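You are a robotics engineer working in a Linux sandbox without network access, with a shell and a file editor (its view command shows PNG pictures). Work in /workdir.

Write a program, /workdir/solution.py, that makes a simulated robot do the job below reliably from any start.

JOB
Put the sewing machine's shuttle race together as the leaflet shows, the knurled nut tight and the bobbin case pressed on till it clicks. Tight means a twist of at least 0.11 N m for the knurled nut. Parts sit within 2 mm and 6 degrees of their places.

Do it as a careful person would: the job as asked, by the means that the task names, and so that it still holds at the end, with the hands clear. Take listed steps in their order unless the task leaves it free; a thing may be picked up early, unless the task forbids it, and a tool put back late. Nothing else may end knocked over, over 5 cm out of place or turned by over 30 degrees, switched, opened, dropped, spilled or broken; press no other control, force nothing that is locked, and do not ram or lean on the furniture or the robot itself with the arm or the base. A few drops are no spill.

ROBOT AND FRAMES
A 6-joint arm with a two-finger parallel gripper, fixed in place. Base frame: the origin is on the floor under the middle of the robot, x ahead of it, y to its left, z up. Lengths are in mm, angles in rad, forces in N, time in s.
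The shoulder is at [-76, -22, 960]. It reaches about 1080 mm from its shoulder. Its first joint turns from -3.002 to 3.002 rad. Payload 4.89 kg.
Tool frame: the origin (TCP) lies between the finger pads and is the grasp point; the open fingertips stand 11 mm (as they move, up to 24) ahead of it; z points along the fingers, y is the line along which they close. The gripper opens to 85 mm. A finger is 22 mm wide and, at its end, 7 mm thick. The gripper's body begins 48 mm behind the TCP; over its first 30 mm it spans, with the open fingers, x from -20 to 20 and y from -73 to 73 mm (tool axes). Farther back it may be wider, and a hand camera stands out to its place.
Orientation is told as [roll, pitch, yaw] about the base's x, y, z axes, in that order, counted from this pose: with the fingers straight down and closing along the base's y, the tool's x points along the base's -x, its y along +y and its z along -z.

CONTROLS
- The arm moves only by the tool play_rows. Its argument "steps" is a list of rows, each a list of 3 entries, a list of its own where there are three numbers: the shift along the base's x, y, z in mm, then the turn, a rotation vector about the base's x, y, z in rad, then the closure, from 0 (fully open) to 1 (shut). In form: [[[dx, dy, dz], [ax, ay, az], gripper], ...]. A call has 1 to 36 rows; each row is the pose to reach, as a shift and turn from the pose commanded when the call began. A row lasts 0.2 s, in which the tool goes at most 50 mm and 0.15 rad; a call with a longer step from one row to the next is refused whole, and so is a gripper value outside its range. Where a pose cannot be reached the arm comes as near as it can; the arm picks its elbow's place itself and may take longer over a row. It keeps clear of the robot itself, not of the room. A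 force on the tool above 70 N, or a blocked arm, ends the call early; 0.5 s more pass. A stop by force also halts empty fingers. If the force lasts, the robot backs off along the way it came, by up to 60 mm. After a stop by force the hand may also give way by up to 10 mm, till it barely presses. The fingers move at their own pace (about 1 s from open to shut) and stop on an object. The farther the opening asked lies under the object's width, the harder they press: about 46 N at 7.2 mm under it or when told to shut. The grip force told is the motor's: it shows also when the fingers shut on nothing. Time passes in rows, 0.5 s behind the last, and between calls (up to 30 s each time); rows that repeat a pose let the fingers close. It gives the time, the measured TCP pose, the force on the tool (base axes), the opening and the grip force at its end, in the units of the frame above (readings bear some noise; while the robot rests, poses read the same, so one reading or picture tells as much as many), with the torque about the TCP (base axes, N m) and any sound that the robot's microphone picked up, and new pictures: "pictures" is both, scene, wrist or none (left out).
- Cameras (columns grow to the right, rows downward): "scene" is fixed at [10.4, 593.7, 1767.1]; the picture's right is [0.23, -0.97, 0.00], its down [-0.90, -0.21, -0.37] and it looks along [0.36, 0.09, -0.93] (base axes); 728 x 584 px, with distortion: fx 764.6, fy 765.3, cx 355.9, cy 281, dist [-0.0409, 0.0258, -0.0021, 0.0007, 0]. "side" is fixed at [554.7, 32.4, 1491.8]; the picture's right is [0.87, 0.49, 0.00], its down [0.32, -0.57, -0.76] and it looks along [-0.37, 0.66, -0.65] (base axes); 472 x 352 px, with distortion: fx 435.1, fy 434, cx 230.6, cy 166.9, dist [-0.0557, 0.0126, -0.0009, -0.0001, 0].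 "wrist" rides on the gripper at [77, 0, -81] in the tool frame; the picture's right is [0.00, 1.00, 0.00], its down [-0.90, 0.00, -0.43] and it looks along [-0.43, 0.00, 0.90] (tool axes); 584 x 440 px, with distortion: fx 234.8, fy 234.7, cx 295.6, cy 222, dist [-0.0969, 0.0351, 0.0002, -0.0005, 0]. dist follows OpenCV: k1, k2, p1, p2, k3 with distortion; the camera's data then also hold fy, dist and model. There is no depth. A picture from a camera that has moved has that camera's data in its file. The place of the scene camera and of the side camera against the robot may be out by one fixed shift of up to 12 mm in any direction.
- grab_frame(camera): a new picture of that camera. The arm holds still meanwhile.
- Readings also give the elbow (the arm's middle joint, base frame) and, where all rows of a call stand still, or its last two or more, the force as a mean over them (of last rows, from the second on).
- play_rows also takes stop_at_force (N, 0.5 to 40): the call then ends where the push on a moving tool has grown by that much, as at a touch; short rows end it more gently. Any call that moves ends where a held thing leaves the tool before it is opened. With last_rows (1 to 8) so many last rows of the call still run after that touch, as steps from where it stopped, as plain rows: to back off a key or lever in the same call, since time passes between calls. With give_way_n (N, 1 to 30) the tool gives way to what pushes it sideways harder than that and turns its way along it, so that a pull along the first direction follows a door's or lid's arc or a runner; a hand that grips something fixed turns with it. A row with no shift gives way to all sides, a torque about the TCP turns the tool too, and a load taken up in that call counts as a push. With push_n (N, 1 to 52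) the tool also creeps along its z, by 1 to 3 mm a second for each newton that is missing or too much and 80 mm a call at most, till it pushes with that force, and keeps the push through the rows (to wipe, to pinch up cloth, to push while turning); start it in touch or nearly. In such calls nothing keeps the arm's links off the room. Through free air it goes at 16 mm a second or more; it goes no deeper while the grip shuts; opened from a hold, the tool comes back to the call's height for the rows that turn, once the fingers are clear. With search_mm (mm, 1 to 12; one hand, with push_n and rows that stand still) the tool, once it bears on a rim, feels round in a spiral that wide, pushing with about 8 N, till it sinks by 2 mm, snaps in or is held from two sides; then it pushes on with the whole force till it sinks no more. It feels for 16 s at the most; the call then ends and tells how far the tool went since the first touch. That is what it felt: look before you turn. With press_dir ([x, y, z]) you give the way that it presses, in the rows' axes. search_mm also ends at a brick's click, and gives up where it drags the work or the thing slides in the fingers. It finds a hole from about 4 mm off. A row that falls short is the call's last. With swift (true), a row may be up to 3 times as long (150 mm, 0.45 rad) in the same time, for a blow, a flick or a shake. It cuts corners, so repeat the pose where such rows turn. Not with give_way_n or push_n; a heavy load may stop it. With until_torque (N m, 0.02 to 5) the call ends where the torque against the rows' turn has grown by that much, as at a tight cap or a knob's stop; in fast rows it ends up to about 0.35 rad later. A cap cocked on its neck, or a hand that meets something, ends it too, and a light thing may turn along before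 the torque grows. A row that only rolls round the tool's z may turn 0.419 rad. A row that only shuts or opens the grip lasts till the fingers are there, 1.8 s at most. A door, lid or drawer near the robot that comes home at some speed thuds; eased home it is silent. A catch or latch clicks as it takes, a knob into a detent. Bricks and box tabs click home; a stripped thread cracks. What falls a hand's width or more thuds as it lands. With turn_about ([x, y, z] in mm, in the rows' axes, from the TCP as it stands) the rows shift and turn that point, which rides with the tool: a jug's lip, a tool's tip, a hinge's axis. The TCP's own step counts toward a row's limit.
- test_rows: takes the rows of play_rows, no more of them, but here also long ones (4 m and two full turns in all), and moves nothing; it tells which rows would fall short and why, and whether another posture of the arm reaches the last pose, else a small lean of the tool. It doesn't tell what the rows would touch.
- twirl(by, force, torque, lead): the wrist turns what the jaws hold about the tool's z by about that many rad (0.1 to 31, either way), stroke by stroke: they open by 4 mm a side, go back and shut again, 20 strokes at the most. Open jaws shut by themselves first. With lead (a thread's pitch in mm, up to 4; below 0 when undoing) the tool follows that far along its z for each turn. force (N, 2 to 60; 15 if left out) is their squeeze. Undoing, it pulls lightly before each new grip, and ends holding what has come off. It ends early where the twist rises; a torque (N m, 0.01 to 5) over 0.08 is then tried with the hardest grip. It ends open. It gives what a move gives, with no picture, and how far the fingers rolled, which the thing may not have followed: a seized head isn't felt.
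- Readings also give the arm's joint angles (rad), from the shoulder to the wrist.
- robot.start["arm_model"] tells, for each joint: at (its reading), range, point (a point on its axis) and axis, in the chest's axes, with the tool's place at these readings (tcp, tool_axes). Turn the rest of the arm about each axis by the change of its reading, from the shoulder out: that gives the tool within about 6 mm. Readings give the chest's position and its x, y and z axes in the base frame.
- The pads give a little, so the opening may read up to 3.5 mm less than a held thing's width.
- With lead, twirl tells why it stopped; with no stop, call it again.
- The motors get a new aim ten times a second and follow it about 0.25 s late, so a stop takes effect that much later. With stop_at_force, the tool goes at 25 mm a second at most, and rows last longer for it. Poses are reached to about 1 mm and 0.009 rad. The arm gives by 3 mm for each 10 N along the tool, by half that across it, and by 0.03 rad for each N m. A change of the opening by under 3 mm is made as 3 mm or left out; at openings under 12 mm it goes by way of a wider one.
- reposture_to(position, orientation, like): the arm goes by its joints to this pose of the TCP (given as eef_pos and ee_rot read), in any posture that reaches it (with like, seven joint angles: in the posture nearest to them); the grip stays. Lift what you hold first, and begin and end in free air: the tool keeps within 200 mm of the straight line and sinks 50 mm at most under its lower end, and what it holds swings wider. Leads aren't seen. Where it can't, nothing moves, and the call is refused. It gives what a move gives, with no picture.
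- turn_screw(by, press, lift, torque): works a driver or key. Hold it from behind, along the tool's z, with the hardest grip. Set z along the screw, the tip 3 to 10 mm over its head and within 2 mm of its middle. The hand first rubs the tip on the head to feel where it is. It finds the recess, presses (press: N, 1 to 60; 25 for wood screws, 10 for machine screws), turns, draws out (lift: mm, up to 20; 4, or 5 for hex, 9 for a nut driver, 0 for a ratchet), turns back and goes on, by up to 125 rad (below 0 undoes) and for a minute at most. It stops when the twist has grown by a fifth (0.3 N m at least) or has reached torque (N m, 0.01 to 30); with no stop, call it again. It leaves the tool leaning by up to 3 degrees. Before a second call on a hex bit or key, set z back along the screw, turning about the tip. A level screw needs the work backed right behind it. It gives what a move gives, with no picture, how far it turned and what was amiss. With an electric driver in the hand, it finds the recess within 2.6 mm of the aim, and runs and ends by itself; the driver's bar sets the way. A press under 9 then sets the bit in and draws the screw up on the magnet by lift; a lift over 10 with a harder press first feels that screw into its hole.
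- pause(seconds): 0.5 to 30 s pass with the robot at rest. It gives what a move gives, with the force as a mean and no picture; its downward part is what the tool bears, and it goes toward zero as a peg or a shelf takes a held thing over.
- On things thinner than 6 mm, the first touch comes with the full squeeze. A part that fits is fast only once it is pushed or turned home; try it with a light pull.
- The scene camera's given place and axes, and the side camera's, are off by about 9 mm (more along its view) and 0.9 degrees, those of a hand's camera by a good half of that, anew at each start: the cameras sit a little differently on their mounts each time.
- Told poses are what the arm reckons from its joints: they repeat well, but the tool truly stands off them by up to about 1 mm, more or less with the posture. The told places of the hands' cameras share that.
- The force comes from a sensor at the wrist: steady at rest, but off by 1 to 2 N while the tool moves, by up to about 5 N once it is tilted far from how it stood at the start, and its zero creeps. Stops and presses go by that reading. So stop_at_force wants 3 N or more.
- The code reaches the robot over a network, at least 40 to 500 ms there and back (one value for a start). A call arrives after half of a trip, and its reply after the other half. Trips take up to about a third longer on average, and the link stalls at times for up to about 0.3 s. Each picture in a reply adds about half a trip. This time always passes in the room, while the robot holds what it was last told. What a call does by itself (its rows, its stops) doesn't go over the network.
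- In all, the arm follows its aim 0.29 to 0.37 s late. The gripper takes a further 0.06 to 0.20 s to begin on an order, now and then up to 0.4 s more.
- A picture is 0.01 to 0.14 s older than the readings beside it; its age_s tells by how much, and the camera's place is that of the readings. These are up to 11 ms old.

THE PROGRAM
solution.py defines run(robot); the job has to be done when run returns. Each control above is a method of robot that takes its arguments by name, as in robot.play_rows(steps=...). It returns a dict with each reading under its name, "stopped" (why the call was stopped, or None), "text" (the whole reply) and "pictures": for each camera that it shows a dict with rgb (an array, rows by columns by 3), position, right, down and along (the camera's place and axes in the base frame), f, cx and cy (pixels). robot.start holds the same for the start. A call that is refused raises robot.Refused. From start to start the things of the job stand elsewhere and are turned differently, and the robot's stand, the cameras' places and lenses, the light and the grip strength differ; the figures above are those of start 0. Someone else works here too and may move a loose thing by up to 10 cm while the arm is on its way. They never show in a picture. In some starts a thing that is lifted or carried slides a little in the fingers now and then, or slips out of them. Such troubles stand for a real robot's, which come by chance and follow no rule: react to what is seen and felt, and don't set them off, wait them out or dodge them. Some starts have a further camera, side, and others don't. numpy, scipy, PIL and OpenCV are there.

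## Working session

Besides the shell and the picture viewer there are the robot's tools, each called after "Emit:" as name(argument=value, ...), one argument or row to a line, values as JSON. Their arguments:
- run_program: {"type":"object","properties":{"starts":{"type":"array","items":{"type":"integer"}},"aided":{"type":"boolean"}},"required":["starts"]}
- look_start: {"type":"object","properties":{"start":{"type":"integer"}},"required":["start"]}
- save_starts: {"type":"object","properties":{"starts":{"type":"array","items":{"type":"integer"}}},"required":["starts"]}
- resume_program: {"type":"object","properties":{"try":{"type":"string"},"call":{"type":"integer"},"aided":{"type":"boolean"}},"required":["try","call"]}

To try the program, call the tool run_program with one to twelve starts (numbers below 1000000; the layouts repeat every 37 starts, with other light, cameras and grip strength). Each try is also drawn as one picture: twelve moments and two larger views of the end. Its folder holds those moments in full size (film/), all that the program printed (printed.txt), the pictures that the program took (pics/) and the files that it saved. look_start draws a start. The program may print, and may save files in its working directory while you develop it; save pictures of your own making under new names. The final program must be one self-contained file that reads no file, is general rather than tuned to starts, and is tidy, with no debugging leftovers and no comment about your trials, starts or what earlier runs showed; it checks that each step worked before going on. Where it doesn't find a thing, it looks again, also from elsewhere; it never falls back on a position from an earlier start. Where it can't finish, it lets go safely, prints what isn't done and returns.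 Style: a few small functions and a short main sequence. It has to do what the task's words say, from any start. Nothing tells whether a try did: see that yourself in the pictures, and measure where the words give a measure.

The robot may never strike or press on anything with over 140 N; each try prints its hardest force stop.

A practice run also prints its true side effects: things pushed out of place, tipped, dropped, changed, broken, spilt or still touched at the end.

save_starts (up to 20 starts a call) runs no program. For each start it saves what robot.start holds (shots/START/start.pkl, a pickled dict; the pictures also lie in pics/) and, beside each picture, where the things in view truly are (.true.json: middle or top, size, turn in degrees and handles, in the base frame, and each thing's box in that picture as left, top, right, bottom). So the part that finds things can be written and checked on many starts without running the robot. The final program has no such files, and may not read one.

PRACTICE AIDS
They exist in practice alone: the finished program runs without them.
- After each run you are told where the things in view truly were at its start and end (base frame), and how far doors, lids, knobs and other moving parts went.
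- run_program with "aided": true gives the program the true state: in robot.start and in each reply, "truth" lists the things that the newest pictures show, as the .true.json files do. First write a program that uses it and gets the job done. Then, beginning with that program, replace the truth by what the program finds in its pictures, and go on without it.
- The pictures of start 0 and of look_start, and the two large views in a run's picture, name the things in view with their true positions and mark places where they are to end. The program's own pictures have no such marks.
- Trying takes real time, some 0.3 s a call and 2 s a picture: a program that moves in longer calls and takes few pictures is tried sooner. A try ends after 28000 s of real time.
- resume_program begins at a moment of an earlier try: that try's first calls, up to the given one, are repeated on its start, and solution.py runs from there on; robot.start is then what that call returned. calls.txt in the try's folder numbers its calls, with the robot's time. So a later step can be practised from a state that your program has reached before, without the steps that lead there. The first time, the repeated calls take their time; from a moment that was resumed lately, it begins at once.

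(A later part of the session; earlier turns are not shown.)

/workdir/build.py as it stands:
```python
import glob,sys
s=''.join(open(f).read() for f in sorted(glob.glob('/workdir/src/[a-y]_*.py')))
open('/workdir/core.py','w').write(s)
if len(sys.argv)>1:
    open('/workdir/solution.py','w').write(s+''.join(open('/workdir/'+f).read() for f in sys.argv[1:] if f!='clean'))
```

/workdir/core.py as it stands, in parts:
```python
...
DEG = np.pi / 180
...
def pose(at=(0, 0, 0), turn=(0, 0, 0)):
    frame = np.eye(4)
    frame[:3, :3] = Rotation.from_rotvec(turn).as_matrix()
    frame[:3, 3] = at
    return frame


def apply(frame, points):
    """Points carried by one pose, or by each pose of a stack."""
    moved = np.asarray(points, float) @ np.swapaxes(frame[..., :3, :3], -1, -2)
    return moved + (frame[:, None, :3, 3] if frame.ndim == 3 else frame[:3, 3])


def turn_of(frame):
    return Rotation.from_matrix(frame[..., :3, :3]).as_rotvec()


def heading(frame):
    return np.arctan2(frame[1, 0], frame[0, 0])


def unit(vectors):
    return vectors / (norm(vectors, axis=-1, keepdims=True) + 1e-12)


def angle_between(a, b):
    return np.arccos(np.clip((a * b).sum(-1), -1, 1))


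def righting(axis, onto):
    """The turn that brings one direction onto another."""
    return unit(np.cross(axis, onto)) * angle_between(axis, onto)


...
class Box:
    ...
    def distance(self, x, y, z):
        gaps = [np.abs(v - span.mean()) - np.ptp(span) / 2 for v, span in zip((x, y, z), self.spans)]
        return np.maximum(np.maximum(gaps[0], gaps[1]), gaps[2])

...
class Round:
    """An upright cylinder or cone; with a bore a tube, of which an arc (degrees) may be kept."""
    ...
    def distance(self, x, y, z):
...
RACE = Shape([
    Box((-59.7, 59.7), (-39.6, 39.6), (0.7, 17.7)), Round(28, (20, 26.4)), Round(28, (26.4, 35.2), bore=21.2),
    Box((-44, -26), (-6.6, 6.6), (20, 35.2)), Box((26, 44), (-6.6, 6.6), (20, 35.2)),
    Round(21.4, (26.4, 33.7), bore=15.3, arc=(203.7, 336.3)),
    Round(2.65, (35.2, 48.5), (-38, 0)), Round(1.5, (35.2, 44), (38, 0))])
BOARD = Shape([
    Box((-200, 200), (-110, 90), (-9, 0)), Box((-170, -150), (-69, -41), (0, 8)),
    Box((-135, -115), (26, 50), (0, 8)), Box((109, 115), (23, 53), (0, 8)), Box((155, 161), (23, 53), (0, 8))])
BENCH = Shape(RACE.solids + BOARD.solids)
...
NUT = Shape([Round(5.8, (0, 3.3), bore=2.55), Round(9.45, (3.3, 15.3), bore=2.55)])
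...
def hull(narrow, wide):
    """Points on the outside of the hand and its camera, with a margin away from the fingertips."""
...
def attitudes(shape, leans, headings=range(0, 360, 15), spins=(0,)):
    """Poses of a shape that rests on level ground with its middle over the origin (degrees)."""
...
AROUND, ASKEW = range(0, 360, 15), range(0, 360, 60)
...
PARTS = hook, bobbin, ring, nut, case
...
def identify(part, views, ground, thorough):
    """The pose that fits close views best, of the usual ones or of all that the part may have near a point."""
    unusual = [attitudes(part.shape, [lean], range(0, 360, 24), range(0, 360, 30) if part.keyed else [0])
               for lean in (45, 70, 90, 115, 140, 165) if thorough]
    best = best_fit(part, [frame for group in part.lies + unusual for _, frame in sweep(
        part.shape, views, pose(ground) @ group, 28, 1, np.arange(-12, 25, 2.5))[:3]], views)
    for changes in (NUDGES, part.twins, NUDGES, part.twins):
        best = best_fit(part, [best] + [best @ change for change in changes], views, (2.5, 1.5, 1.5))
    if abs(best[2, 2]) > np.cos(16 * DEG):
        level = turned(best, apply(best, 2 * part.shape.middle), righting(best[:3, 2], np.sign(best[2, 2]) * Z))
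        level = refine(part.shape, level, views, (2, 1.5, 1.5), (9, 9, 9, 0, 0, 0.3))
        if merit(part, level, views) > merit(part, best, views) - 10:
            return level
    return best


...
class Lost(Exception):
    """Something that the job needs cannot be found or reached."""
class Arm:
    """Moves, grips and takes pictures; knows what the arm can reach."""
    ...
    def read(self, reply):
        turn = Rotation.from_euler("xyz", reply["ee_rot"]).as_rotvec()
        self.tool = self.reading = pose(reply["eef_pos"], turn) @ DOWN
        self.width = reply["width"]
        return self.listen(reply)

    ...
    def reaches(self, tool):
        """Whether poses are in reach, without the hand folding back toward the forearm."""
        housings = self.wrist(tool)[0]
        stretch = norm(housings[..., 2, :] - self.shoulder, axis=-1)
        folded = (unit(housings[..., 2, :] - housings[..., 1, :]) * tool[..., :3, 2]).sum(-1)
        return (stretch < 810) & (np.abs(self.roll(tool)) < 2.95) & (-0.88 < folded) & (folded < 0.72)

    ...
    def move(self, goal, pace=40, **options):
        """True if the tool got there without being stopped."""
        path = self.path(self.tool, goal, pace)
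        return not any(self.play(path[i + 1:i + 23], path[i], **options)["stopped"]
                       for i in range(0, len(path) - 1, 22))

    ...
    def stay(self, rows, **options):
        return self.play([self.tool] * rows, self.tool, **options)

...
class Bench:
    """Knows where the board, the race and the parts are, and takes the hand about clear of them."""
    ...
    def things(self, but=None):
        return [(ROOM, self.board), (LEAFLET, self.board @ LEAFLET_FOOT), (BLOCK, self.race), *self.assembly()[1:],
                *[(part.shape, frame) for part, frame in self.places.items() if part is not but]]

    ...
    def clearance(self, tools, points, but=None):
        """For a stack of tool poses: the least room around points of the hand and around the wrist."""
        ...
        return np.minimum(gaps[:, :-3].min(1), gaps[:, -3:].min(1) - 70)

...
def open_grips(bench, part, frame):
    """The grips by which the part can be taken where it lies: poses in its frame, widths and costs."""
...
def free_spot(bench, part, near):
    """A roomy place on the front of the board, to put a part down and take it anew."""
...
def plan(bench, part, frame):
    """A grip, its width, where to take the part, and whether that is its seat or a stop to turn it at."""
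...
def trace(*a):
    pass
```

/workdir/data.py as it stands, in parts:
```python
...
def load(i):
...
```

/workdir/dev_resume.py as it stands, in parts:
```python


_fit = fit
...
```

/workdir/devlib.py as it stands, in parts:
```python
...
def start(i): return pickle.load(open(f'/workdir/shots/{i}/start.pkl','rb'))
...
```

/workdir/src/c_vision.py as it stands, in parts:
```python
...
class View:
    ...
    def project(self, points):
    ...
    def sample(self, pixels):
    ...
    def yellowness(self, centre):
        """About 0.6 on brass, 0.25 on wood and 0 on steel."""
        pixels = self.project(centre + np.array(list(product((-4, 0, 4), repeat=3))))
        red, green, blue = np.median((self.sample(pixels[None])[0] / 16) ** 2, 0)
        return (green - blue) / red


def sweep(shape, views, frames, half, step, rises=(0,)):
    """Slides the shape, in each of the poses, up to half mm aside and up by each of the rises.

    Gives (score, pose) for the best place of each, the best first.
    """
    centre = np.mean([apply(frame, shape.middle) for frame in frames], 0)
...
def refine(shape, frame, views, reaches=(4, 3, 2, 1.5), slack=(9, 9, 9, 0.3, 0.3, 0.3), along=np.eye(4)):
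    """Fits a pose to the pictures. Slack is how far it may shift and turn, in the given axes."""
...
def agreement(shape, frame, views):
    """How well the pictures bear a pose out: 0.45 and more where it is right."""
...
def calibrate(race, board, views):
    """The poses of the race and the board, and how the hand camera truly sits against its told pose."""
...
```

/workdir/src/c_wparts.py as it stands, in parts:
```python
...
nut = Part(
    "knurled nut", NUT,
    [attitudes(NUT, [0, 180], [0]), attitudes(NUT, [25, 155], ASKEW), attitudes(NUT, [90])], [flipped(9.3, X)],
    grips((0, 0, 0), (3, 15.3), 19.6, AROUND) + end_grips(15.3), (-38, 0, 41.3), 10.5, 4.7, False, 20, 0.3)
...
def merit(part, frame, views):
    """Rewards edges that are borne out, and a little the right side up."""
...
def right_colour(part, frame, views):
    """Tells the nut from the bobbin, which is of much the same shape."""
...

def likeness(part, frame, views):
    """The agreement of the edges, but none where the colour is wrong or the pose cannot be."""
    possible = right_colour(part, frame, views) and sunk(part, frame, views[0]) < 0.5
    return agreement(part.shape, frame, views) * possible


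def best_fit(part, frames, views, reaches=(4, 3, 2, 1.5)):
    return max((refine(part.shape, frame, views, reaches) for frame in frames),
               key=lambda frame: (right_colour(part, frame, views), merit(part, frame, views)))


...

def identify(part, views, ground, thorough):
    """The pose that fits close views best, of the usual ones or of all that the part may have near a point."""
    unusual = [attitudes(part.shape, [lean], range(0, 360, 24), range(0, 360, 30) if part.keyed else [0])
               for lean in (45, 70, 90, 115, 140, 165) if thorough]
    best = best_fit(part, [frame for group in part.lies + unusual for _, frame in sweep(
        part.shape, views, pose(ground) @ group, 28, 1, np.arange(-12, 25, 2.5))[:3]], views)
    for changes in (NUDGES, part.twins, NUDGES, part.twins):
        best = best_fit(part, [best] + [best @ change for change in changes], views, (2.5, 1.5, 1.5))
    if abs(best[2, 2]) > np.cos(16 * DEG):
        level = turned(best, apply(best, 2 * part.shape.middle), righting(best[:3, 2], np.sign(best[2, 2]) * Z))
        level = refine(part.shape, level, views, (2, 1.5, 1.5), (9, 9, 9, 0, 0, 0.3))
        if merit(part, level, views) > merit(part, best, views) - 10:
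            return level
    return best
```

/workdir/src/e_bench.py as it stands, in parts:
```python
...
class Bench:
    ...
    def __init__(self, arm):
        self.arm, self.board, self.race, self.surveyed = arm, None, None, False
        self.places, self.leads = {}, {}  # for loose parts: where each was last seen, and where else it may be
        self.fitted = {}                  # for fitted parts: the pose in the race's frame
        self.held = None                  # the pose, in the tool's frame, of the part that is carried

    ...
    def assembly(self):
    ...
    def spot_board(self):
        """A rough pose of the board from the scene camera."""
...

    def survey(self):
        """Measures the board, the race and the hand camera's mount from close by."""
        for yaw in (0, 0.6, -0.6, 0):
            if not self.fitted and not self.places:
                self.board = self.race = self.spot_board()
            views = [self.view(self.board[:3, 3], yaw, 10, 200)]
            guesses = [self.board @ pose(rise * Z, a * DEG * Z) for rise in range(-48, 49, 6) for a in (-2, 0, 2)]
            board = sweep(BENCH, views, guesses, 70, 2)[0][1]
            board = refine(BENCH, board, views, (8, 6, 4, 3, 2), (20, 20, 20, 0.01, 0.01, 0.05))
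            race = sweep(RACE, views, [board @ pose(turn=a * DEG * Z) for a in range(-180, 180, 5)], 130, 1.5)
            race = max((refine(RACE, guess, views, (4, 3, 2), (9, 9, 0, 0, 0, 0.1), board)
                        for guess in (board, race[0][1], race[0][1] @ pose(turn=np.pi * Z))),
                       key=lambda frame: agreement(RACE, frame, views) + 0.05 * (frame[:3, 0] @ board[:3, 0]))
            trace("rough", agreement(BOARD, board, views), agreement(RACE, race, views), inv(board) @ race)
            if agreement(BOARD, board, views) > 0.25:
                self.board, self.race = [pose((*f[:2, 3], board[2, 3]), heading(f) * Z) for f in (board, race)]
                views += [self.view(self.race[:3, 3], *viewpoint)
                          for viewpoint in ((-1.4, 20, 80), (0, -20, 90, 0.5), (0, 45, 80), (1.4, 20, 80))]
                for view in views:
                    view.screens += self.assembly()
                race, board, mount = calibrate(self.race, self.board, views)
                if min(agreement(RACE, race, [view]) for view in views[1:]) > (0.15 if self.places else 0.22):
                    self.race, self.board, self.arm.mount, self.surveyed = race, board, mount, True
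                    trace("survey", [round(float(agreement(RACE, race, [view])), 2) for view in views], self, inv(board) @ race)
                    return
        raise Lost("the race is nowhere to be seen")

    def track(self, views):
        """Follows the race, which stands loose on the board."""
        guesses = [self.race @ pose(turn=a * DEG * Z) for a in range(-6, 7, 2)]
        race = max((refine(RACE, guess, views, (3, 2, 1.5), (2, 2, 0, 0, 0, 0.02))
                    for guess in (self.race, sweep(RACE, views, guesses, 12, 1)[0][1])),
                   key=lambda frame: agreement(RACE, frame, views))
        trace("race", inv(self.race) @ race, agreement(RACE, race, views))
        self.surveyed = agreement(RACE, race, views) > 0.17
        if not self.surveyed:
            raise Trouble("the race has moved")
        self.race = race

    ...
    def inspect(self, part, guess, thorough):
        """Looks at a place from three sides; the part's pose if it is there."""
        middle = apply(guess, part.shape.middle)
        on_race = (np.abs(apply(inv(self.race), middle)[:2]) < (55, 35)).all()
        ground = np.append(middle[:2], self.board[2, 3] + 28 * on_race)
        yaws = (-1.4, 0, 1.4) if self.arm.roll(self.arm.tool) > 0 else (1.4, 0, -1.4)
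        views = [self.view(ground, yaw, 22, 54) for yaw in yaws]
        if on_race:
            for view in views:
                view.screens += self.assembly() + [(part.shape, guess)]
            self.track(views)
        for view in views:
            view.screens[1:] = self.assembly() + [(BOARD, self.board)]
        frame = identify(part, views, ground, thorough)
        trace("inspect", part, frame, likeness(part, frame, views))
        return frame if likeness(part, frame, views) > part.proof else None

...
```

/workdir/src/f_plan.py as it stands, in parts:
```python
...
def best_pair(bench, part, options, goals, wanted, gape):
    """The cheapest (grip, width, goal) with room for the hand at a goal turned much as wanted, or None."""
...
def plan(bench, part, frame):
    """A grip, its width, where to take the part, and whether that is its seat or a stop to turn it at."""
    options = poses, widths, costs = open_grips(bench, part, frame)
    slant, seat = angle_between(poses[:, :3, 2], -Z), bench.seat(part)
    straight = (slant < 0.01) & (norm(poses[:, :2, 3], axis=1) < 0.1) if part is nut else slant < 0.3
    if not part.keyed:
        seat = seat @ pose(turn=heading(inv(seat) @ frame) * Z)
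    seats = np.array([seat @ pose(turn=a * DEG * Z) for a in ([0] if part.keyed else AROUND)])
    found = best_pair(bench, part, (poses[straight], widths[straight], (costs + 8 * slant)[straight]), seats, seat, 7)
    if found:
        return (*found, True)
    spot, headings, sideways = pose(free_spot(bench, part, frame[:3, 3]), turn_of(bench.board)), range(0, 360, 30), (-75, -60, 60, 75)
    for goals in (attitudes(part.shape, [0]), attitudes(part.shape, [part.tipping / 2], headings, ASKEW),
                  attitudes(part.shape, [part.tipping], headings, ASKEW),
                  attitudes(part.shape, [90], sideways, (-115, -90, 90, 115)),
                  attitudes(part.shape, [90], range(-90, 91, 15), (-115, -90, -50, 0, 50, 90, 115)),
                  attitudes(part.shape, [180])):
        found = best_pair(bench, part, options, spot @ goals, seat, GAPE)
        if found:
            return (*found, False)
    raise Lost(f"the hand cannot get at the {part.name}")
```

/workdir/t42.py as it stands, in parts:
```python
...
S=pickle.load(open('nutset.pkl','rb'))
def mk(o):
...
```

```bash
cd /workdir && python3 - <<'E'
p='src/c_wparts.py'; s=open(p).read()
s=s.replace('''def likeness(part, frame, views):''','''def right_end(part, frame, views):
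    """Tells the ends of the nut apart in close views: its top is plain, its underside bears a collar."""
    votes = 0
    for view in views if part is nut else ():
        facing = unit(view.eye - frame[:3, 3]) @ frame[:3, 2]
        if abs(facing) > 0.5 and norm(view.eye - frame[:3, 3]) < 190:
            ripple = view.ripple(frame @ pose((15.3 if facing > 0 else 3.3) * Z), 3.8, 8)
            votes += np.sign(facing) * np.clip(0.14 - ripple, -0.08, 0.08)
    return votes >= 0


def likeness(part, frame, views):''')
s=s.replace('''               key=lambda frame: (right_colour(part, frame, views), merit(part, frame, views)))''',
'''               key=lambda frame: (right_colour(part, frame, views),
                                  merit(part, frame, views) + 20 * right_end(part, frame, views)))''')
s=s.replace('''def identify(part, views, ground, thorough):
    """The pose that fits close views best, of the usual ones or of all that the part may have near a point."""''','''def identify(part, views, guess, ground, thorough):
    """The pose that fits close views best, of the usual ones or of all that the part may have near a point."""''')
s=s.replace('''    best = best_fit(part, [frame for group in part.lies + unusual for _, frame in sweep(
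        part.shape, views, pose(ground) @ group, 28, 1, np.arange(-12, 25, 2.5))[:3]], views)
''','''    searches = [(group, 28) for group in part.lies + unusual] + [(group, 7) for group in part.lies]
    best = best_fit(part, [guess] + [frame for group, half in searches for _, frame in sweep(
        part.shape, views, pose(ground) @ group, half, 1, np.arange(-12, 25, 2.5))[:3 if half > 7 else 2]], views)
''')
open(p,'w').write(s)
p='src/c_vision.py'; s=open(p).read()
s=s.replace('''        return (green - blue) / red
''','''        return (green - blue) / red

    def ripple(self, frame, inner, outer):
        """How much the shade varies along the spokes of a flat ring: about 0.05 on a plain face."""
        spokes = np.array(Round(1, (0, 1)).spokes(18))[:, None] * np.linspace(inner, outer, 8)[:, None]
        shades = self.sample(self.project(apply(frame, spokes)))
        return norm(np.ptp(shades, axis=1), axis=1).mean() / norm(shades, axis=2).mean()
''')
open(p,'w').write(s)
p='src/e_bench.py'; s=open(p).read()
s=s.replace("frame = identify(part, views, ground, thorough)","frame = identify(part, views, guess, ground, thorough)")
a=s.index("    def survey(self):"); b=s.index("    def track(self, views):")
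s=s[:a]+'''    def sight_race(self, yaw):
        """Rough poses of the board and the race from one picture, taken from over the board."""
        views = [self.view(self.board[:3, 3], yaw, 10, 200)]
        guesses = [self.board @ pose(rise * Z, a * DEG * Z) for rise in range(-48, 49, 6) for a in (-2, 0, 2)]
        board = sweep(BENCH, views, guesses, 70, 2)[0][1]
        board = refine(BENCH, board, views, (8, 6, 4, 3, 2), (20, 20, 20, 0.01, 0.01, 0.05))
        race = sweep(RACE, views, [board @ pose(turn=a * DEG * Z) for a in range(-180, 180, 5)], 130, 1.5)[0][1]
        race = max((refine(RACE, guess, views, (4, 3, 2), (9, 9, 0, 0, 0, 0.1), board)
                    for guess in (board, race, race @ pose(turn=np.pi * Z))),
                   key=lambda frame: agreement(RACE, frame, views) + 0.05 * (frame[:3, 0] @ board[:3, 0]))
        trace("rough", agreement(BOARD, board, views), agreement(RACE, race, views), inv(board) @ race)
        return board, race, views

    def survey(self):
        """Measures the board and the race from close by, and the first time also the hand camera's mount."""
        for yaw in (0, 0.6, -0.6, 0):
            if not self.calibrated:
                self.board = self.race = self.spot_board()
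            board, race, views = self.sight_race(yaw)
            if agreement(BOARD, board, views) < 0.25:
                continue
            level = (self.board if self.calibrated else board)[2, 3]
            self.board, self.race = [pose((*f[:2, 3], level), heading(f) * Z) for f in (board, race)]
            views += [self.view(self.race[:3, 3], *viewpoint)
                      for viewpoint in ((-1.4, 20, 80), (0, -20, 90, 0.5), (0, 45, 80), (1.4, 20, 80))]
            for view in views:
                view.screens += self.assembly()
            if self.calibrated:
                return self.track(views[1:])
            race, board, mount = calibrate(self.race, self.board, views)
            if min(agreement(RACE, race, [view]) for view in views[1:]) > 0.22:
                self.race, self.board, self.arm.mount = race, board, mount
                self.calibrated = self.surveyed = True
                trace("survey", [round(float(agreement(RACE, race, [view])), 2) for view in views], self, inv(board) @ race)
                return
        raise Lost("the race is nowhere to be seen")

'''+s[b:]
s=s.replace('''        self.arm, self.board, self.race, self.surveyed = arm, None, None, False
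''','''        self.arm, self.board, self.race = arm, None, None
        self.calibrated = self.surveyed = False
''')
open(p,'w').write(s)
E
python3 build.py; cat > t43.py <<'E'
from t42 import *
import time
for o in S[int(sys.argv[1])::2]:
    d,k,mount,race,ps,true,tilt=o; views=mk(o); t0=time.time()
    on=(abs(true[:2])<(55,35)).all()
    g=apply(race,(*true[:2]+np.random.RandomState(k).randn(2)*2,28*on))
    guess=race@pose(nut.seat) if true[2]>45 else pose(g+(5,5,0))
    f=identify(nut,views,guess,g,False); mid=apply(inv(race),apply(f,NUT.middle)); tl=angle_between(f[:3,2],Z)/DEG
    bad=abs(tl-tilt)>12 or norm(mid-true)>(5 if '013' in d else 3)
    print(f'{d[5:]} p{k} true {tilt} z{true[2]} || tilt {tl:.0f} z {mid[2]:.1f} like {likeness(nut,f,views):.2f} end {right_end(nut,f,views)} {time.time()-t0:.1f}s','BAD' if bad else '',flush=True)
E
(OMP_NUM_THREADS=1 python3 t43.py 0 > o0.txt & OMP_NUM_THREADS=1 python3 t43.py 1 > o1.txt; wait); cat o0.txt o1.txt | wc -l;  sort o0.txt o1.txt | grep -E "BAD|False|true (90|180)|tilt [1-9] "; cat t33.py
```

```text
70
010_start15 p58 true 90 z0.8 || tilt 89 z -0.3 like 0.49 end True 2.3s 
010_start15 p63 true 90 z0.8 || tilt 80 z 1.5 like 0.41 end True 2.4s 
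010_start18 p67 true 0 z48.8 || tilt 8 z 49.2 like 0.49 end True 2.5s 
010_start21 p71 true 0 z49.0 || tilt 6 z 50.2 like 0.51 end True 2.7s 
012_start45 p51 true 0 z-1.1 || tilt 6 z -0.1 like 0.50 end True 2.6s 
012_start49 p52 true 90 z-0.5 || tilt 86 z 1.2 like 0.45 end True 2.5s 
012_start49 p56 true 90 z-0.5 || tilt 87 z 0.6 like 0.45 end True 1.8s 
012_start49 p62 true 90 z8.5 || tilt 92 z 8.9 like 0.51 end True 1.9s 
012_start49 p68 true 0 z7.5 || tilt 7 z 8.0 like 0.61 end True 1.9s 
012_start54 p107 true 90 z9.3 || tilt 87 z 9.4 like 0.51 end True 2.6s 
012_start54 p112 true 90 z9.3 || tilt 87 z 10.4 like 0.44 end True 2.6s 
012_start54 p127 true 180 z28.3 || tilt 180 z 29.5 like 0.46 end True 3.1s 
012_start54 p66 true 180 z8.3 || tilt 177 z 8.2 like 0.53 end True 2.9s 
012_start54 p93 true 180 z8.3 || tilt 180 z 8.6 like 0.49 end True 2.8s 
013_start54 p12 true 180 z30.5 || tilt 180 z 27.0 like 0.46 end True 2.9s 
013_start54 p20 true 180 z51.5 || tilt 180 z 47.2 like 0.42 end True 2.6s 
013_start54 p24 true 180 z51.5 || tilt 180 z 47.5 like 0.39 end True 2.6s 
013_start54 p28 true 180 z51.5 || tilt 180 z 47.2 like 0.39 end True 2.6s 
013_start54 p32 true 180 z51.5 || tilt 180 z 46.8 like 0.45 end True 2.6s 
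013_start54 p36 true 180 z51.5 || tilt 180 z 47.5 like 0.42 end True 2.5s 
013_start54 p40 true 180 z51.5 || tilt 180 z 47.8 like 0.43 end True 2.5s 
013_start54 p44 true 180 z51.5 || tilt 180 z 47.3 like 0.46 end True 2.5s 
013_start54 p48 true 180 z51.5 || tilt 180 z 47.5 like 0.42 end True 2.6s 
013_start54 p52 true 180 z51.5 || tilt 180 z 47.6 like 0.41 end True 2.6s 
013_start54 p57 true 180 z51.5 || tilt 180 z 47.8 like 0.43 end True 2.6s 
013_start54 p63 true 90 z11.5 || tilt 88 z 8.4 like 0.38 end True 2.4s 
013_start54 p9 true 180 z30.5 || tilt 180 z 27.7 like 0.47 end True 2.7s 
from data import *
import core,time,sys
CAL=pickle.load(open('cal.pkl','rb')); rng=np.random.default_rng(int(sys.argv[1]))
class R: pass
res={}
for part in PARTS:
  for zone in ('block','beside'):
    n=0; bad=[]; t0=time.time()
    while n<(16 if part in(bobbin,nut,case) else 6):
        i=int(rng.choice(list(CAL))); r=R(); r.start=devlib.start(i); b=Bench(Arm(r)); b.race=b.board=CAL[i][0]
        b.fitted={p:pose(p.seat) for p in PARTS[:PARTS.index(part)]}
        lean=rng.choice({hook:[0,0,150],ring:[0],bobbin:[0,90],nut:[0,90,180],case:[0,90,180]}[part])
        f=attitudes(part.shape,[lean],[rng.uniform(0,360)],[180 if lean==150 else 115 if lean==90 else 0])[0]
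        at=(rng.uniform(-56,56),rng.uniform(-36,36),20) if zone=='block' else (rng.uniform(-95,95),rng.uniform(-75,75),0)
        if zone=='block' and part in(ring,hook): f=pose((rng.uniform(-10,10),rng.uniform(-10,10),35.2+(13 if part is ring else 0)))@f
        else: f=pose(at)@f
        f=b.race@f; pts=apply(f,part.shape.points)
        gap=min(s.distance(apply(inv(q),pts)).min() for s,q in b.things()[2:])
        if gap<-0.1 or zone=='beside' and gap>8: continue
        n+=1; b.places={part:f}
        try: plan(b,part,f)
        except Lost: bad.append((int(lean),*(inv(b.race)@f)[:2,3].round().astype(int).tolist(),len(open_grips(b,part,f)[0])))
    print(part.name,zone,len(bad),bad,round(time.time()-t0),flush=True)
```

```bash
cd /workdir && python3 - <<'E'
p='src/c_wparts.py'; s=open(p).read()
s=s.replace("        if merit(part, level, views) > merit(part, best, views) - 10:","        if merit(part, level, views) > merit(part, best, views) - (20 if part is nut else 10):")
open(p,'w').write(s)
E
python3 build.py; cat > t44.py <<'E'
from data import *
import core,time,sys
CAL=pickle.load(open('cal.pkl','rb')); rng=np.random.default_rng(int(sys.argv[1]))
class R: pass
for part in PARTS:
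  for lean in {hook:[0,22,150,180],ring:[0,180],bobbin:[90],nut:[90,180],case:[90,180]}[part]:
    res=[]; t0=time.time()
    while len(res)<8:
        i=int(rng.choice(list(CAL))); r=R(); r.start=devlib.start(i); b=Bench(Arm(r)); b.race=b.board=CAL[i][0]
        b.fitted={p:pose(p.seat) for p in PARTS[:PARTS.index(part)]}
        f=attitudes(part.shape,[lean],[rng.uniform(0,360)],[180 if lean==150 else 115 if lean==90 else 0])[0]
        x,y=rng.uniform(-230,230),rng.uniform(-90,130)
        f=b.race@pose((x,y,0 if abs(x)<200 and y<90 else -9))@f; pts=apply(f,part.shape.points)
        if min(s.distance(apply(inv(q),pts)).min() for s,q in b.things())<-0.1: continue
        n=0
        while n<7:
            b.places={part:f}
            try: grip,w,goal,home=plan(b,part,f)
            except Lost: n='L%d(%d,%d;%d)'%(n,x,y,len(open_grips(b,part,f)[0])); break
            if home: break
            n+=1; tl=angle_between(goal[:3,2],Z)/DEG
            if tl<part.tipping+1: goal=pose(goal[:3,3]*(1,1,0)+b.race[2,3]*Z,righting(goal[:3,2],Z))@pose(turn=turn_of(goal))
            f=goal
        res.append(n)
    print(part.name,lean,res,round(time.time()-t0),flush=True)
E
(OMP_NUM_THREADS=1 timeout 560 python3 t44.py 0 > o0.txt & OMP_NUM_THREADS=1 timeout 560 python3 t44.py 1 > o1.txt; wait); cat o0.txt o1.txt
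```

```text
shuttle hook 0 [0, 0, 0, 1, 0, 1, 0, 0] 4
shuttle hook 22 [0, 0, 0, 0, 1, 0, 0, 0] 4
shuttle hook 150 [1, 1, 1, 2, 1, 1, 1, 1] 7
shuttle hook 180 [1, 1, 1, 2, 1, 1, 2, 2] 7
bobbin 90 [2, 1, 1, 1, 1, 1, 1, 1] 11
race ring 0 [0, 0, 0, 0, 0, 0, 0, 0] 5
race ring 180 [1, 1, 1, 1, 1, 1, 1, 1] 12
knurled nut 90 [1, 1, 2, 1, 1, 2, 2, 1] 17
knurled nut 180 [7, 7, 7, 7, 7, 7, 7, 7] 111
bobbin case 90 [1, 1, 1, 1, 1, 1, 1, 1] 12
bobbin case 180 [2, 2, 2, 2, 2, 2, 2, 2] 22
shuttle hook 0 [1, 0, 0, 0, 0, 0, 0, 0] 4
shuttle hook 22 [0, 0, 0, 0, 0, 0, 0, 0] 4
shuttle hook 150 [2, 1, 1, 2, 1, 1, 1, 'L0(35,123;0)'] 7
shuttle hook 180 [1, 'L0(87,20;0)', 1, 1, 2, 2, 2, 2] 8
bobbin 90 [1, 1, 1, 1, 1, 1, 1, 1] 11
race ring 0 [1, 0, 0, 0, 0, 0, 0, 0] 4
race ring 180 [1, 1, 1, 1, 1, 1, 1, 1] 13
knurled nut 90 [1, 1, 1, 2, 2, 1, 1, 1] 17
knurled nut 180 [7, 7, 7, 7, 7, 7, 7, 7] 96
bobbin case 90 [1, 1, 2, 1, 1, 1, 1, 1] 12
bobbin case 180 [2, 3, 2, 3, 2, 2, 2, 2] 24
```

```bash
cd /workdir && cat > t45.py <<'E'
from data import *
import core,time,sys
CAL=pickle.load(open('cal.pkl','rb')); rng=np.random.default_rng(0)
class R: pass
part=nut
for i in list(CAL)[:3]:
    r=R(); r.start=devlib.start(i); b=Bench(Arm(r)); b.race=b.board=CAL[i][0]
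    b.fitted={p:pose(p.seat) for p in PARTS[:PARTS.index(part)]}
    f=b.race@pose((120,-20,0))@attitudes(part.shape,[180],[10])[0]
    for n in range(4):
        b.places={part:f}
        grip,w,goal,home=plan(b,part,f)
        print(i,'nut tilt %.0f'%(angle_between(f[:3,2],Z)/DEG),'tool',np.round((inv(b.race)@f@grip)[:3,2],2),w,'->',np.round((inv(b.race)@goal@grip)[:3,2],2),'nut',np.round((inv(b.race)@goal)[:3,2],2),np.round((inv(b.race)@goal)[:3,3]),home)
        if home: break
        f=goal
E
OMP_NUM_THREADS=1 python3 t45.py
```

```text
0 nut tilt 180 tool [ 0. -0. -1.] 19.6 -> [ 0. -0. -1.] nut [ 0. -0. -1.] [115. -25.  15.] False
0 nut tilt 180 tool [ 0. -0. -1.] 19.6 -> [ 0. -0. -1.] nut [ 0. -0. -1.] [115. -25.  15.] False
0 nut tilt 180 tool [ 0. -0. -1.] 19.6 -> [ 0. -0. -1.] nut [ 0. -0. -1.] [115. -25.  15.] False
0 nut tilt 180 tool [ 0. -0. -1.] 19.6 -> [ 0. -0. -1.] nut [ 0. -0. -1.] [115. -25.  15.] False
1 nut tilt 180 tool [ 0. -0. -1.] 19.6 -> [ 0. -0. -1.] nut [ 0. -0. -1.] [115. -25.  15.] False
1 nut tilt 180 tool [ 0. -0. -1.] 19.6 -> [ 0. -0. -1.] nut [ 0. -0. -1.] [115. -25.  15.] False
1 nut tilt 180 tool [ 0. -0. -1.] 19.6 -> [ 0. -0. -1.] nut [ 0. -0. -1.] [115. -25.  15.] False
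1 nut tilt 180 tool [ 0. -0. -1.] 19.6 -> [ 0. -0. -1.] nut [ 0. -0. -1.] [115. -25.  15.] False
10 nut tilt 180 tool [ 0. -0. -1.] 19.6 -> [ 0. -0. -1.] nut [ 0. -0. -1.] [115. -25.  15.] False
10 nut tilt 180 tool [ 0. -0. -1.] 19.6 -> [ 0. -0. -1.] nut [ 0. -0. -1.] [115. -25.  15.] False
10 nut tilt 180 tool [ 0. -0. -1.] 19.6 -> [ 0. -0. -1.] nut [ 0. -0. -1.] [115. -25.  15.] False
10 nut tilt 180 tool [ 0. -0. -1.] 19.6 -> [ 0. -0. -1.] nut [ 0. -0. -1.] [115. -25.  15.] False
```

```bash
cd /workdir && cat > t45.py <<'E'
from data import *
import core,time,sys,collections
CAL=pickle.load(open('cal.pkl','rb')); rng=np.random.default_rng(0)
class R: pass
part=nut
i=0
r=R(); r.start=devlib.start(i); b=Bench(Arm(r)); b.race=b.board=CAL[i][0]
b.fitted={p:pose(p.seat) for p in PARTS[:PARTS.index(part)]}
f=b.race@pose((120,-20,0))@attitudes(part.shape,[180],[10])[0]
b.places={part:f}
poses,widths,costs=open_grips(b,part,f)
t=(f@poses)
print(collections.Counter(zip(np.round(angle_between(t[:,:3,2],-Z)/DEG).astype(int).tolist(),widths.tolist())))
spot=pose(free_spot(b,part,f[:3,3]),turn_of(b.board))
goals=spot@attitudes(part.shape,[90],range(-90,91,15),(-115,-90,-50,0,50,90,115))
tools=goals[:,None]@poses
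us=(tools[...,2,2]<-0.4); print(us.sum(),(us&b.arm.reaches(tools)).sum())
us&=b.arm.reaches(tools); g,k=np.argwhere(us).T
room=b.clearance(tools[g,k],hull(19.6,30.6),part)
print(np.sort(room)[::-1][:10])
for j in np.argsort(-room)[:10]: print(np.round(angle_between(t[k[j],:3,2],-Z)/DEG),np.round((inv(b.race)@tools[g[j],k[j]])[:3,[1,2]].T,2).tolist(),np.round(inv(poses[k[j]])[:3,3],1),room[j])
E
OMP_NUM_THREADS=1 python3 t45.py; grep -E "plan knurled" runs/012_start54/log.txt | cut -c1-220
```

```text
Counter({(15, 19.6): 690, (0, 19.6): 575, (30, 19.6): 328, (45, 19.6): 122, (60, 19.6): 36})
11492 5102
[ 0.67372054  0.67372054  0.67372054  0.67372054  0.66605657  0.66605657
  0.66605657  0.66605657 -0.05       -0.05      ]
30.0 [[-0.5, 0.87, 0.0], [-0.75, -0.43, -0.5]] [-4.6  0.  17.4] 0.6737205386161804
30.0 [[-0.26, 0.97, 0.0], [-0.84, -0.22, -0.5]] [-4.6  0.  17.4] 0.6737205386161804
30.0 [[-0.0, 1.0, 0.0], [-0.87, -0.0, -0.5]] [-4.6  0.  17.4] 0.6737205386161804
30.0 [[-0.71, 0.71, 0.0], [-0.61, -0.61, -0.5]] [-4.6  0.  17.4] 0.6737205386161804
30.0 [[-0.26, 0.97, 0.0], [-0.84, -0.22, -0.5]] [-4.6 -0.  17.4] 0.6660565733909607
30.0 [[-0.71, 0.71, 0.0], [-0.61, -0.61, -0.5]] [-4.6 -0.  17.4] 0.6660565733909607
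30.0 [[-0.0, 1.0, 0.0], [-0.87, -0.0, -0.5]] [-4.6 -0.  17.4] 0.6660565733909607
30.0 [[-0.5, 0.87, 0.0], [-0.75, -0.43, -0.5]] [-4.6 -0.  17.4] 0.6660565733909607
60.0 [[0.0, -1.0, -0.0], [-0.5, 0.0, -0.87]] [-0.1 -0.  19.2] -0.05000000074505806
60.0 [[0.97, 0.26, -0.0], [0.13, -0.48, -0.87]] [-0.1 -0.  19.2] -0.05000000074505806
[131 p52 t274] plan knurled nut tool @(166.2 -96.7 28.0 | yaw -98.0 tilt 180.0) width 19.60 goal @(-38.0 0.0 41.3 | yaw 52.0 tilt 0.0) True  TRUE mid(166.5 -96.7 8.3) yaw -138 tilt 0
[226 p93 t472] plan knurled nut tool @(32.4 -94.0 25.7 | yaw 34.0 tilt 119.8) width 19.60 goal @(100.7 -54.0 0.0 | yaw -59.6 tilt 0.0) False  TRUE mid(49.4 -83.0 8.3) yaw 63 tilt 180
[266 p107 t560] plan knurled nut tool @(143.2 -95.7 27.0 | yaw -135.0 tilt 122.1) width 19.60 goal @(145.7 -53.7 0.0 | yaw -29.6 tilt 0.0) False  TRUE mid(154.0 -78.4 9.3) yaw 145 tilt 90
[288 p112 t612] plan knurled nut tool @(152.0 -25.0 30.8 | yaw -107.9 tilt 161.6) width 19.60 goal @(145.6 -40.1 1.0 | yaw -179.6 tilt 10.0) False  TRUE mid(151.1 -38.8 9.3) yaw 166 tilt 90
[313 p118 t669] plan knurled nut tool @(144.8 -40.0 26.9 | yaw -98.5 tilt 180.0) width 19.60 goal @(-38.0 0.0 41.3 | yaw 111.5 tilt 0.0) True  TRUE mid(144.7 -39.6 8.3) yaw 147 tilt 0
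```

```bash
cd /workdir && python3 - <<'E'
p='src/f_plan.py'; s=open(p).read()
a=s.index("    spot, headings, sideways = pose(free_spot"); b=s.index("        found = best_pair(bench, part, options, spot @ goals")
s=s[:a]+'''    spot = pose(free_spot(bench, part, frame[:3, 3]), turn_of(bench.board))
    leaning = [attitudes(part.shape, [lean], range(0, 360, 30), ASKEW) for lean in (part.tipping / 2, part.tipping)]
    lying = attitudes(part.shape, [90], range(-90, 91, 15), (-115, -90, -50, 0, 50, 90, 115))
    for goals in (attitudes(part.shape, [0]), *leaning,
                  attitudes(part.shape, [90], (-75, -60, 60, 75), (-115, -90, 90, 115)),
                  lying, pose(2 * Z) @ lying, pose(4 * Z) @ lying, attitudes(part.shape, [180])):
'''+s[b:]
open(p,'w').write(s)
E
python3 build.py; sed -i 's/^for part in PARTS:/for part in [nut]:/' t44.py; (OMP_NUM_THREADS=1 timeout 560 python3 t44.py 0 > o0.txt & OMP_NUM_THREADS=1 timeout 560 python3 t44.py 1 > o1.txt; wait); cat o0.txt o1.txt
```

```text
knurled nut 90 [1, 1, 1, 1, 2, 2, 2, 2] 17
knurled nut 180 [3, 2, 3, 2, 2, 2, 2, 2] 31
knurled nut 90 [1, 2, 2, 2, 1, 2, 1, 2] 17
knurled nut 180 [2, 2, 2, 2, 2, 2, 4, 2] 32
```

```bash
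cd /workdir && python3 - <<'E'
import pickle
race,mount,pics=pickle.load(open('runs/012_start54/pics.pkl','rb'))
open('dev_resume.py','w').write(f'''

_fit = fit
def fit(bench, part):
    if part in (hook, bobbin, ring):
        if not bench.calibrated:
            bench.arm.closure = 0; bench.arm.stay(3); bench.arm.move(pose(120 * Z) @ bench.arm.tool)
            bench.board = bench.race = np.array({race.tolist()}); bench.arm.mount = np.array({mount.tolist()})
            bench.fitted = {{p: pose(p.seat) for p in (hook, bobbin, ring)}}; bench.calibrated = True
            bench.places[nut] = bench.race @ pose((-30, -24, 20)); trace(bench)
        return
    _fit(bench, part)
''')
E
python3 build.py dev_resume.py dev.py
```

```text
(no output)
```

Emit:
resume_program(
  try="runs/012_start54",
  call=341,
  aided=true,
)

```text
start 54: the program ran to its end; ended at 1436 s after 233 calls; force stops 0; side effects: none; picture: runs/017_start54/film.png
truly, at the start (base frame, mm): shuttle hook middle [399.0, 626.0, 777.0], turned -98.0 degrees; orange bobbin middle [378.0, 690.0, 781.0], turned -45.0 degrees; race ring middle [612.0, 670.0, 770.0], turned -41.0 degrees; knurled nut middle [533.0, 468.0, 775.0], turned 177.0 degrees; bobbin case middle [407.0, 795.0, 777.0], turned 21.0 degrees
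truly, at the end (base frame, mm): shuttle hook middle [487.0, 658.0, 803.0], turned -42.0 degrees; orange bobbin middle [484.0, 655.0, 806.0], turned -63.0 degrees; race ring middle [485.0, 655.0, 809.0], turned -46.0 degrees; knurled nut middle [458.0, 681.0, 816.0], turned 58.0 degrees; bobbin case middle [489.0, 660.0, 809.0], turned -44.0 degrees; shuttle race block middle [484.0, 654.0, 792.0], turned -45.0 degrees; shuttle race work board middle [477.0, 647.0, 768.0], turned -45.0 degrees; shuttle race leaflet middle [593.0, 891.0, 891.0], turned -45.0 degrees; left table drawer middle [397.0, 751.0, 666.0], slid to 0.0 (shut 0.0, open 240.0); phone pouch middle [874.0, 746.0, 765.0], its own corners [[737.0, 659.0, 759.0], [804.0, 592.0, 759.0], [1000.0, 779.0, 761.0], [921.0, 885.0, 764.0]], 100% lying open
truly, parts that move: left table drawer slides from 0 (shut) to 240 (open) mm: 0 at the start, 0 to 0 on the way, 0 at the end; table leaf turns from 0 (shut) to 119 (open) degrees: -0 at the start, -0 to -0 on the way, -0 at the end; needle bar slides from -3 (shut) to 29 (open) mm: 29 at the start, 29 to 29 on the way, 29 at the end; thread tension dial turns from -120 (shut) to 120 (open) degrees: 0 at the start, 0 to 0 on the way, 0 at the end; presser foot slides from 0 (shut) to 10 (open) mm: 1 at the start, 1 to 1 on the way, 1 at the end; slide plate slides from 0 (shut) to 52 (open) mm: 0 at the start, 0 to 0 on the way, 0 at the end; stitch length lever turns from 30 (shut) to -28 (open) degrees: 22 at the start, 22 to 22 on the way, 22 at the end
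The shuttle race is together.
calls 233 pics 69 clock 1435.6 cpu 93
```

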